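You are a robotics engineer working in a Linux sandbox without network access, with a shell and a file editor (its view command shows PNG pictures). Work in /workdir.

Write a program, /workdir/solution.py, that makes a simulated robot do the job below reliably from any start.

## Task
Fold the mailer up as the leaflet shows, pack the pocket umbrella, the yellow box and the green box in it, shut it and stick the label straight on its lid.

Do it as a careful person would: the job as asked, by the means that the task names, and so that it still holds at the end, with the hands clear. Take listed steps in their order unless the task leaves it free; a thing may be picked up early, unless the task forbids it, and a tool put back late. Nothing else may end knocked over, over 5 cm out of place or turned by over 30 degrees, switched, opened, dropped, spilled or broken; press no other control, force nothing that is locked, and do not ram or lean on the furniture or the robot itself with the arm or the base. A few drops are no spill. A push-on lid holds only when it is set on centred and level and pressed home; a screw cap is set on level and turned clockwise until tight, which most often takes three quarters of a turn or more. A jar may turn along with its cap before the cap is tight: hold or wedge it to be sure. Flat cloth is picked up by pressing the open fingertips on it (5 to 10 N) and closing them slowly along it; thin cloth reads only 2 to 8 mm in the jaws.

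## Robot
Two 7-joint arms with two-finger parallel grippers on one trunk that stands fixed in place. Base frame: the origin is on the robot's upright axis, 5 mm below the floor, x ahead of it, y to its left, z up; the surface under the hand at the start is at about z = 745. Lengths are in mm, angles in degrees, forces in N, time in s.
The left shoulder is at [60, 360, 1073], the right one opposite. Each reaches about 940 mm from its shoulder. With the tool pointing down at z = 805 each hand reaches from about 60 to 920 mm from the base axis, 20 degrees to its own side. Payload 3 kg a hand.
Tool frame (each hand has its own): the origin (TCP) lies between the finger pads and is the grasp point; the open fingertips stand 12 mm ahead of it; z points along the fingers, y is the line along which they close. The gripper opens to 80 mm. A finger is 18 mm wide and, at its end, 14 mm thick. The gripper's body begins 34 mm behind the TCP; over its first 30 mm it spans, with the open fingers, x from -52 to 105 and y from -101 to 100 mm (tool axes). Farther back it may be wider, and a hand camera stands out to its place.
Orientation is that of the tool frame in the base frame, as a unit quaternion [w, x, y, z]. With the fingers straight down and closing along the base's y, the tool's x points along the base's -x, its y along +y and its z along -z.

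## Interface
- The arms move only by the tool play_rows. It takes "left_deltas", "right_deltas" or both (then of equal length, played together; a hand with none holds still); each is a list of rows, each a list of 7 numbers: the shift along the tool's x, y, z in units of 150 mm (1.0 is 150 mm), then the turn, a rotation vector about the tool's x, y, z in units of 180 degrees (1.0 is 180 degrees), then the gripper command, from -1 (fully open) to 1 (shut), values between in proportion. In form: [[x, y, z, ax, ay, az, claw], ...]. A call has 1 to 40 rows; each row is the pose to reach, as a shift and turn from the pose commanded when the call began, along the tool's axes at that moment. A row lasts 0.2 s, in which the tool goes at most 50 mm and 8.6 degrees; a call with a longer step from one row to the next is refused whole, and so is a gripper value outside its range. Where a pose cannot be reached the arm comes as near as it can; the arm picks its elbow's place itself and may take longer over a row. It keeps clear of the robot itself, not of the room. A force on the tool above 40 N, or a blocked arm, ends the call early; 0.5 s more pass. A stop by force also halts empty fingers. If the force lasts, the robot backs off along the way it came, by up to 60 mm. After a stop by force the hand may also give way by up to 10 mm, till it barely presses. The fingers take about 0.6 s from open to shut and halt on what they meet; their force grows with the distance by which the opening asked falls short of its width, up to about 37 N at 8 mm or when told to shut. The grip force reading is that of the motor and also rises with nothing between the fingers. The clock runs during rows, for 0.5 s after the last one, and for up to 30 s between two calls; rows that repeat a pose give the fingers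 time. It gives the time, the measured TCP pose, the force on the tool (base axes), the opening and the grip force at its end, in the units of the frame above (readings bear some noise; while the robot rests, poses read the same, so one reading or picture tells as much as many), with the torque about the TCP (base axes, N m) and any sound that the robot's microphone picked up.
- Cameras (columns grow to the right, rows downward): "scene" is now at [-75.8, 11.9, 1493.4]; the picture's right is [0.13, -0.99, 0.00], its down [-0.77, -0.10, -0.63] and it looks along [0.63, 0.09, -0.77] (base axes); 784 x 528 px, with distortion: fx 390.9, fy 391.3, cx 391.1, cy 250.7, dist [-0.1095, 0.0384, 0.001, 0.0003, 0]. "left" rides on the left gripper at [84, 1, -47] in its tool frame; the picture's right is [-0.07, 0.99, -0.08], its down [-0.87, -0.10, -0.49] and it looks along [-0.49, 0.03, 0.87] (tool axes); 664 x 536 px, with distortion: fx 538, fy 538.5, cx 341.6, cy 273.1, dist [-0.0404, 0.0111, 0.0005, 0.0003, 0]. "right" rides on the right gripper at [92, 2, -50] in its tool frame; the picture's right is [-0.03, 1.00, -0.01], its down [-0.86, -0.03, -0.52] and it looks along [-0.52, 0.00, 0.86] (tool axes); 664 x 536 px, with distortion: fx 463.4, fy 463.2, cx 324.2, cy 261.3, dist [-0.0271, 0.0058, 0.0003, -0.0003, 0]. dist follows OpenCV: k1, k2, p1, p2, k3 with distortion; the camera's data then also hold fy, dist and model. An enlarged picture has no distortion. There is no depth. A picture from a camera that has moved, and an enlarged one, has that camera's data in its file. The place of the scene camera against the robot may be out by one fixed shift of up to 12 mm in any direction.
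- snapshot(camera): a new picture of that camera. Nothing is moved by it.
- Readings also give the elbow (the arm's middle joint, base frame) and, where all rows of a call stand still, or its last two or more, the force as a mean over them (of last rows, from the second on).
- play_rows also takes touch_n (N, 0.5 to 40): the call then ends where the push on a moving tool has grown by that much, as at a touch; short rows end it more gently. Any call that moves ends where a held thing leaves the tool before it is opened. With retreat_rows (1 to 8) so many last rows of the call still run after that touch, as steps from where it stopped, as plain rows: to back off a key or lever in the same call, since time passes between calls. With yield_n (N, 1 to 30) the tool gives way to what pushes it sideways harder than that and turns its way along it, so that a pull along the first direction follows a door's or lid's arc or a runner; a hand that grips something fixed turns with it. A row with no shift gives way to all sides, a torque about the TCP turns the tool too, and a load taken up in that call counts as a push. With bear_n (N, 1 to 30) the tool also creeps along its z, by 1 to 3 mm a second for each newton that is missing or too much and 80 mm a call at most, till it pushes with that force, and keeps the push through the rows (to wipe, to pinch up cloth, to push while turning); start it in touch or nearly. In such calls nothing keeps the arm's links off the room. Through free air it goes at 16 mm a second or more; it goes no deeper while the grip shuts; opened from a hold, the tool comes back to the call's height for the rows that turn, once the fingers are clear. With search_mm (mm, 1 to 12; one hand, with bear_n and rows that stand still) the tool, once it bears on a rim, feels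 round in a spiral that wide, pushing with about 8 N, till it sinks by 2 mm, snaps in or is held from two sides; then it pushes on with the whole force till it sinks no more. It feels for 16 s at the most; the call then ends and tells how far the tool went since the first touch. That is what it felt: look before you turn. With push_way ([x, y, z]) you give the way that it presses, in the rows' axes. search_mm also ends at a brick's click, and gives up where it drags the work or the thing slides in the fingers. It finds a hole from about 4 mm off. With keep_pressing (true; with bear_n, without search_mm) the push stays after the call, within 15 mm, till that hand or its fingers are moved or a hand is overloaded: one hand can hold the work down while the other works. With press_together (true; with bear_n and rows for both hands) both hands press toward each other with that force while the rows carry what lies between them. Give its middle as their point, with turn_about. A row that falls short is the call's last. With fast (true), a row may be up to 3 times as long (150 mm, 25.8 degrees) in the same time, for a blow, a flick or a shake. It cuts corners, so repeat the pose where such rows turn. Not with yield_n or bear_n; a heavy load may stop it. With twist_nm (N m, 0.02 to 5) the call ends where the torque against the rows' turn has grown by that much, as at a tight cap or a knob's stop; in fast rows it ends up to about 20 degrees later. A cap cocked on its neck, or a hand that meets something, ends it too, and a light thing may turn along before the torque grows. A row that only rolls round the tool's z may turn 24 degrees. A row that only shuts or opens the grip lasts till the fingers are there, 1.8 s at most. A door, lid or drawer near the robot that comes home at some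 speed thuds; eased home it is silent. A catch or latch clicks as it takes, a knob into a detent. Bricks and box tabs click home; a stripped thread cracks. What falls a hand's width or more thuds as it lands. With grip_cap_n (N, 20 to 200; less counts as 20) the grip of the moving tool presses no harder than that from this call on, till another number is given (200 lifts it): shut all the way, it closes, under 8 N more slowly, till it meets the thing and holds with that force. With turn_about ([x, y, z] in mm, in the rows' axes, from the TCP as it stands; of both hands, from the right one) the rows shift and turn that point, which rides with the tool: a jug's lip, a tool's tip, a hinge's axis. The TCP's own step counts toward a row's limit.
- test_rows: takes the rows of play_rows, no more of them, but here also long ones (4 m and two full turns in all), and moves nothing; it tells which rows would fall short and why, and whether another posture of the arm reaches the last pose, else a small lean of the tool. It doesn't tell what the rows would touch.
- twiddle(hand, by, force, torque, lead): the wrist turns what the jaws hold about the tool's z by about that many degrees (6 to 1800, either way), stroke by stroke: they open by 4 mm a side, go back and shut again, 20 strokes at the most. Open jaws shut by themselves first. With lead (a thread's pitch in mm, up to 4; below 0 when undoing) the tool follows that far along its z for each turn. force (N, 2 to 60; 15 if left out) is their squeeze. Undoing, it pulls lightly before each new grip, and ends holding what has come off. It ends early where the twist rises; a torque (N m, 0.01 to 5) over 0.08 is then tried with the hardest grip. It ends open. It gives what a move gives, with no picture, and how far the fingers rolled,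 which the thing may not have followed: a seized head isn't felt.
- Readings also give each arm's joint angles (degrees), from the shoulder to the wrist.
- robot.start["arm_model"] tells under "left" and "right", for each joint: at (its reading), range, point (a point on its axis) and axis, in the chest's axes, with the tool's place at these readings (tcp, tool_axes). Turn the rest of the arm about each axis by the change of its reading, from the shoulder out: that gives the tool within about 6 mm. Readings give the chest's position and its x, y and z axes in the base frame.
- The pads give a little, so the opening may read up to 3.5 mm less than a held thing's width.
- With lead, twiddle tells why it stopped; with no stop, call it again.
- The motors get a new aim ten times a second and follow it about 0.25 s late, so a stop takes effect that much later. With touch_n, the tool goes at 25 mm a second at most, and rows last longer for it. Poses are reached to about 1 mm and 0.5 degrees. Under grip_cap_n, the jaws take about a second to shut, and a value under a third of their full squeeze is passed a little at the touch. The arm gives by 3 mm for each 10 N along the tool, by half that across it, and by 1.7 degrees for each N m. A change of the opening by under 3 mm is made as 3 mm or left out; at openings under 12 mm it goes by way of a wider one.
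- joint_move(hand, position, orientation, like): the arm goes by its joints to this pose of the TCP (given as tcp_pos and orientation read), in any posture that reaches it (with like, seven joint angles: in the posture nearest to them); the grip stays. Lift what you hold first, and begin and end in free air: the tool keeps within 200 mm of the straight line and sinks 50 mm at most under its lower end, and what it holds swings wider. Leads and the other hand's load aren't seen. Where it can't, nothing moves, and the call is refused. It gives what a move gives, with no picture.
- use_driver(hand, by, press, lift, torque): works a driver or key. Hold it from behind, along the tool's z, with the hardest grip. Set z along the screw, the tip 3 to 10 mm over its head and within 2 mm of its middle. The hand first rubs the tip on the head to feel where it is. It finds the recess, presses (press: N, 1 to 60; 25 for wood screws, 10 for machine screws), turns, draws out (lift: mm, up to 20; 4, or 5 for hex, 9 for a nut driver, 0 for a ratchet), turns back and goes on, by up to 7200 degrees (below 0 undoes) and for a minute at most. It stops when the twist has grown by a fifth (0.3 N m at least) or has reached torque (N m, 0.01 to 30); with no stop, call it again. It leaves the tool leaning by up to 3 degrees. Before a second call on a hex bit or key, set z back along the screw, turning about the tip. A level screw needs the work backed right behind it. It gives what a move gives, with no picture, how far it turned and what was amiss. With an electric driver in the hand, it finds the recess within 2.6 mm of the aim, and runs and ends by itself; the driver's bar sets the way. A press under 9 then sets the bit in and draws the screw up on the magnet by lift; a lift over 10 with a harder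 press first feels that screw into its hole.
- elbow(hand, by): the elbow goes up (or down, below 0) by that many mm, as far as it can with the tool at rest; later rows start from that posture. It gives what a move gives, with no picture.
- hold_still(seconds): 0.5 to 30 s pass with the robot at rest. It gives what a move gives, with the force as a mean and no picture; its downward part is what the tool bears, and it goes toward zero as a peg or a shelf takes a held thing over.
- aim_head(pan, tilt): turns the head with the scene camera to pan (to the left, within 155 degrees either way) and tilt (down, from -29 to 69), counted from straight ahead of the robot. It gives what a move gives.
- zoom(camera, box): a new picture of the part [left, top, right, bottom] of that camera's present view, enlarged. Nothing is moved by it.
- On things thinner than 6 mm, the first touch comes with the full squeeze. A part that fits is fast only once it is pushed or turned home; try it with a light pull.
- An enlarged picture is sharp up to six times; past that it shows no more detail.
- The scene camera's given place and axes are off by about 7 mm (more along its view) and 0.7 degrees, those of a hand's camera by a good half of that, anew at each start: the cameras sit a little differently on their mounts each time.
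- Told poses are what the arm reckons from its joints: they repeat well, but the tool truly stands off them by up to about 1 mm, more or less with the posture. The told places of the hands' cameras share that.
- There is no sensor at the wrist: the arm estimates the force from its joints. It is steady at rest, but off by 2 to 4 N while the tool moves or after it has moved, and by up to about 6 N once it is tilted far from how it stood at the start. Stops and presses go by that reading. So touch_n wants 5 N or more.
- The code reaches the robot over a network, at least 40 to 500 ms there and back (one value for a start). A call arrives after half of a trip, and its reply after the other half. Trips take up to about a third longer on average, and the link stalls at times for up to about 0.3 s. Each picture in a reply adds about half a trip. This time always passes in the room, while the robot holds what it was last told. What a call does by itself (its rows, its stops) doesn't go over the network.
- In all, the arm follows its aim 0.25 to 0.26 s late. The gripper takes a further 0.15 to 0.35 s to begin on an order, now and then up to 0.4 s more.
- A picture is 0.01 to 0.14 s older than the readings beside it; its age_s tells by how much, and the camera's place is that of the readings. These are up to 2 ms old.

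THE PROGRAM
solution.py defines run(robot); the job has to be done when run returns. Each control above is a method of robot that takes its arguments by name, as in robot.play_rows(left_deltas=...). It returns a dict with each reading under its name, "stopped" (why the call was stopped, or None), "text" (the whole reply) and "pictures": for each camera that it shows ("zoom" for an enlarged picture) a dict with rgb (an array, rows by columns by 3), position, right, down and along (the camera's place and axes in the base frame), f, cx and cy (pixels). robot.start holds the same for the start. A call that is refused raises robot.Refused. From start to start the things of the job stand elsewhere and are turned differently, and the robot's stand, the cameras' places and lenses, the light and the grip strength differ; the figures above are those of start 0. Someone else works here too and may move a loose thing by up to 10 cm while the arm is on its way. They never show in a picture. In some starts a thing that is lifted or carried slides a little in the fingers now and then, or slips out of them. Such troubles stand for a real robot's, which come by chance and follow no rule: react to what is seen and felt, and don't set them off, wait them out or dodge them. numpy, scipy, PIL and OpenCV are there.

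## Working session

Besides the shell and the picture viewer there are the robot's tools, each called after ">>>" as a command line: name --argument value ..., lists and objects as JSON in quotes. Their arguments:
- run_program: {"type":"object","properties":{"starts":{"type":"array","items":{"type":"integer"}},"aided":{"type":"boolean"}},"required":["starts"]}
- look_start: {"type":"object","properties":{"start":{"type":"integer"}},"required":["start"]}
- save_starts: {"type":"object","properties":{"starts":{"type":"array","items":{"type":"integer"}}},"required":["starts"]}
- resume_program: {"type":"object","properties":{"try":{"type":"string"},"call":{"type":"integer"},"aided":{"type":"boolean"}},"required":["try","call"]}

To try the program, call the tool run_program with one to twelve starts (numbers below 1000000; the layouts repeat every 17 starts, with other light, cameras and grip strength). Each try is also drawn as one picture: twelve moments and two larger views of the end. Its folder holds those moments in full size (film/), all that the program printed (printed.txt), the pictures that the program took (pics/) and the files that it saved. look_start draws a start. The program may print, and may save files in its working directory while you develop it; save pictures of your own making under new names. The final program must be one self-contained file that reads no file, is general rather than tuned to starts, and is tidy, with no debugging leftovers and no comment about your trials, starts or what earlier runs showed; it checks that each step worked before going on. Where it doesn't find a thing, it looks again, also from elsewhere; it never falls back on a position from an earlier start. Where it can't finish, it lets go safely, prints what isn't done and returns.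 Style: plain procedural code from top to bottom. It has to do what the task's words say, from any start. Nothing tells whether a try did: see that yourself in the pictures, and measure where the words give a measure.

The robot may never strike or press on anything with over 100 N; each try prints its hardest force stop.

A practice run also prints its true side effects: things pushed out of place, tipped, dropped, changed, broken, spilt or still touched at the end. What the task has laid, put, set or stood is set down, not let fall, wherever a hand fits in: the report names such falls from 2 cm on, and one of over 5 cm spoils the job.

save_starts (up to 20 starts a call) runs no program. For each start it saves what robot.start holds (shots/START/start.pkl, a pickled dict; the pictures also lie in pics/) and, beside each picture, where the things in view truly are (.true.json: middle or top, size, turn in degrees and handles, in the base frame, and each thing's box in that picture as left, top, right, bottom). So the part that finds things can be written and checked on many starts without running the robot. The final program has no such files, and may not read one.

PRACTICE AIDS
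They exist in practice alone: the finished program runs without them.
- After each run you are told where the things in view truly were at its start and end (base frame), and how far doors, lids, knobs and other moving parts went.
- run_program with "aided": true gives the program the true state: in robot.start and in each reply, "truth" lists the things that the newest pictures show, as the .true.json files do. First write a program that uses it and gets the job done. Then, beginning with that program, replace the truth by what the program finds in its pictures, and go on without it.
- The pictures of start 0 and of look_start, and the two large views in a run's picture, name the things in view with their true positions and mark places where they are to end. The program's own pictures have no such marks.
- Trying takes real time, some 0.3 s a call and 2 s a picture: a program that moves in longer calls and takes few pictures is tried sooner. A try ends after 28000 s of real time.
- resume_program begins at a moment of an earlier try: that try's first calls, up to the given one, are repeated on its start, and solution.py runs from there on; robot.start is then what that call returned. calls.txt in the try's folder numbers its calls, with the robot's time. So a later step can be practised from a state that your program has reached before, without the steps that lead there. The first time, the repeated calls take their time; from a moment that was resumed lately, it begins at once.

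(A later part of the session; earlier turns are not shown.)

View /workdir/pics/v.png

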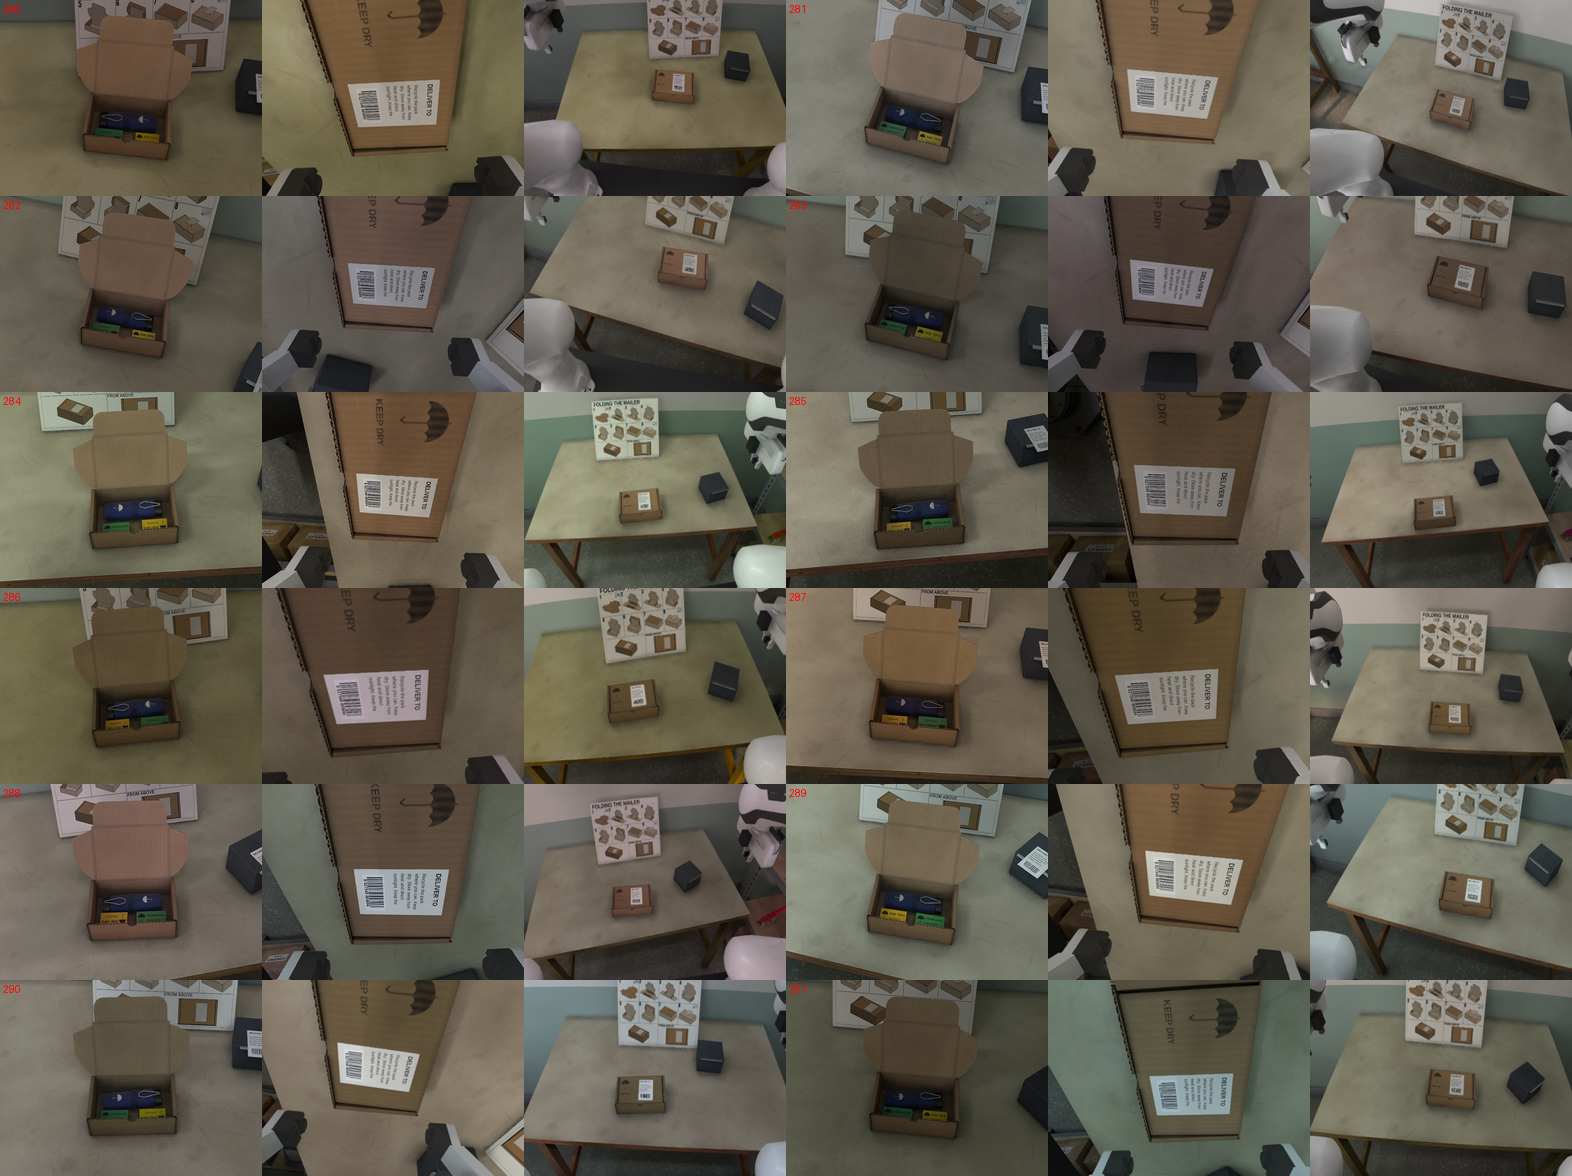

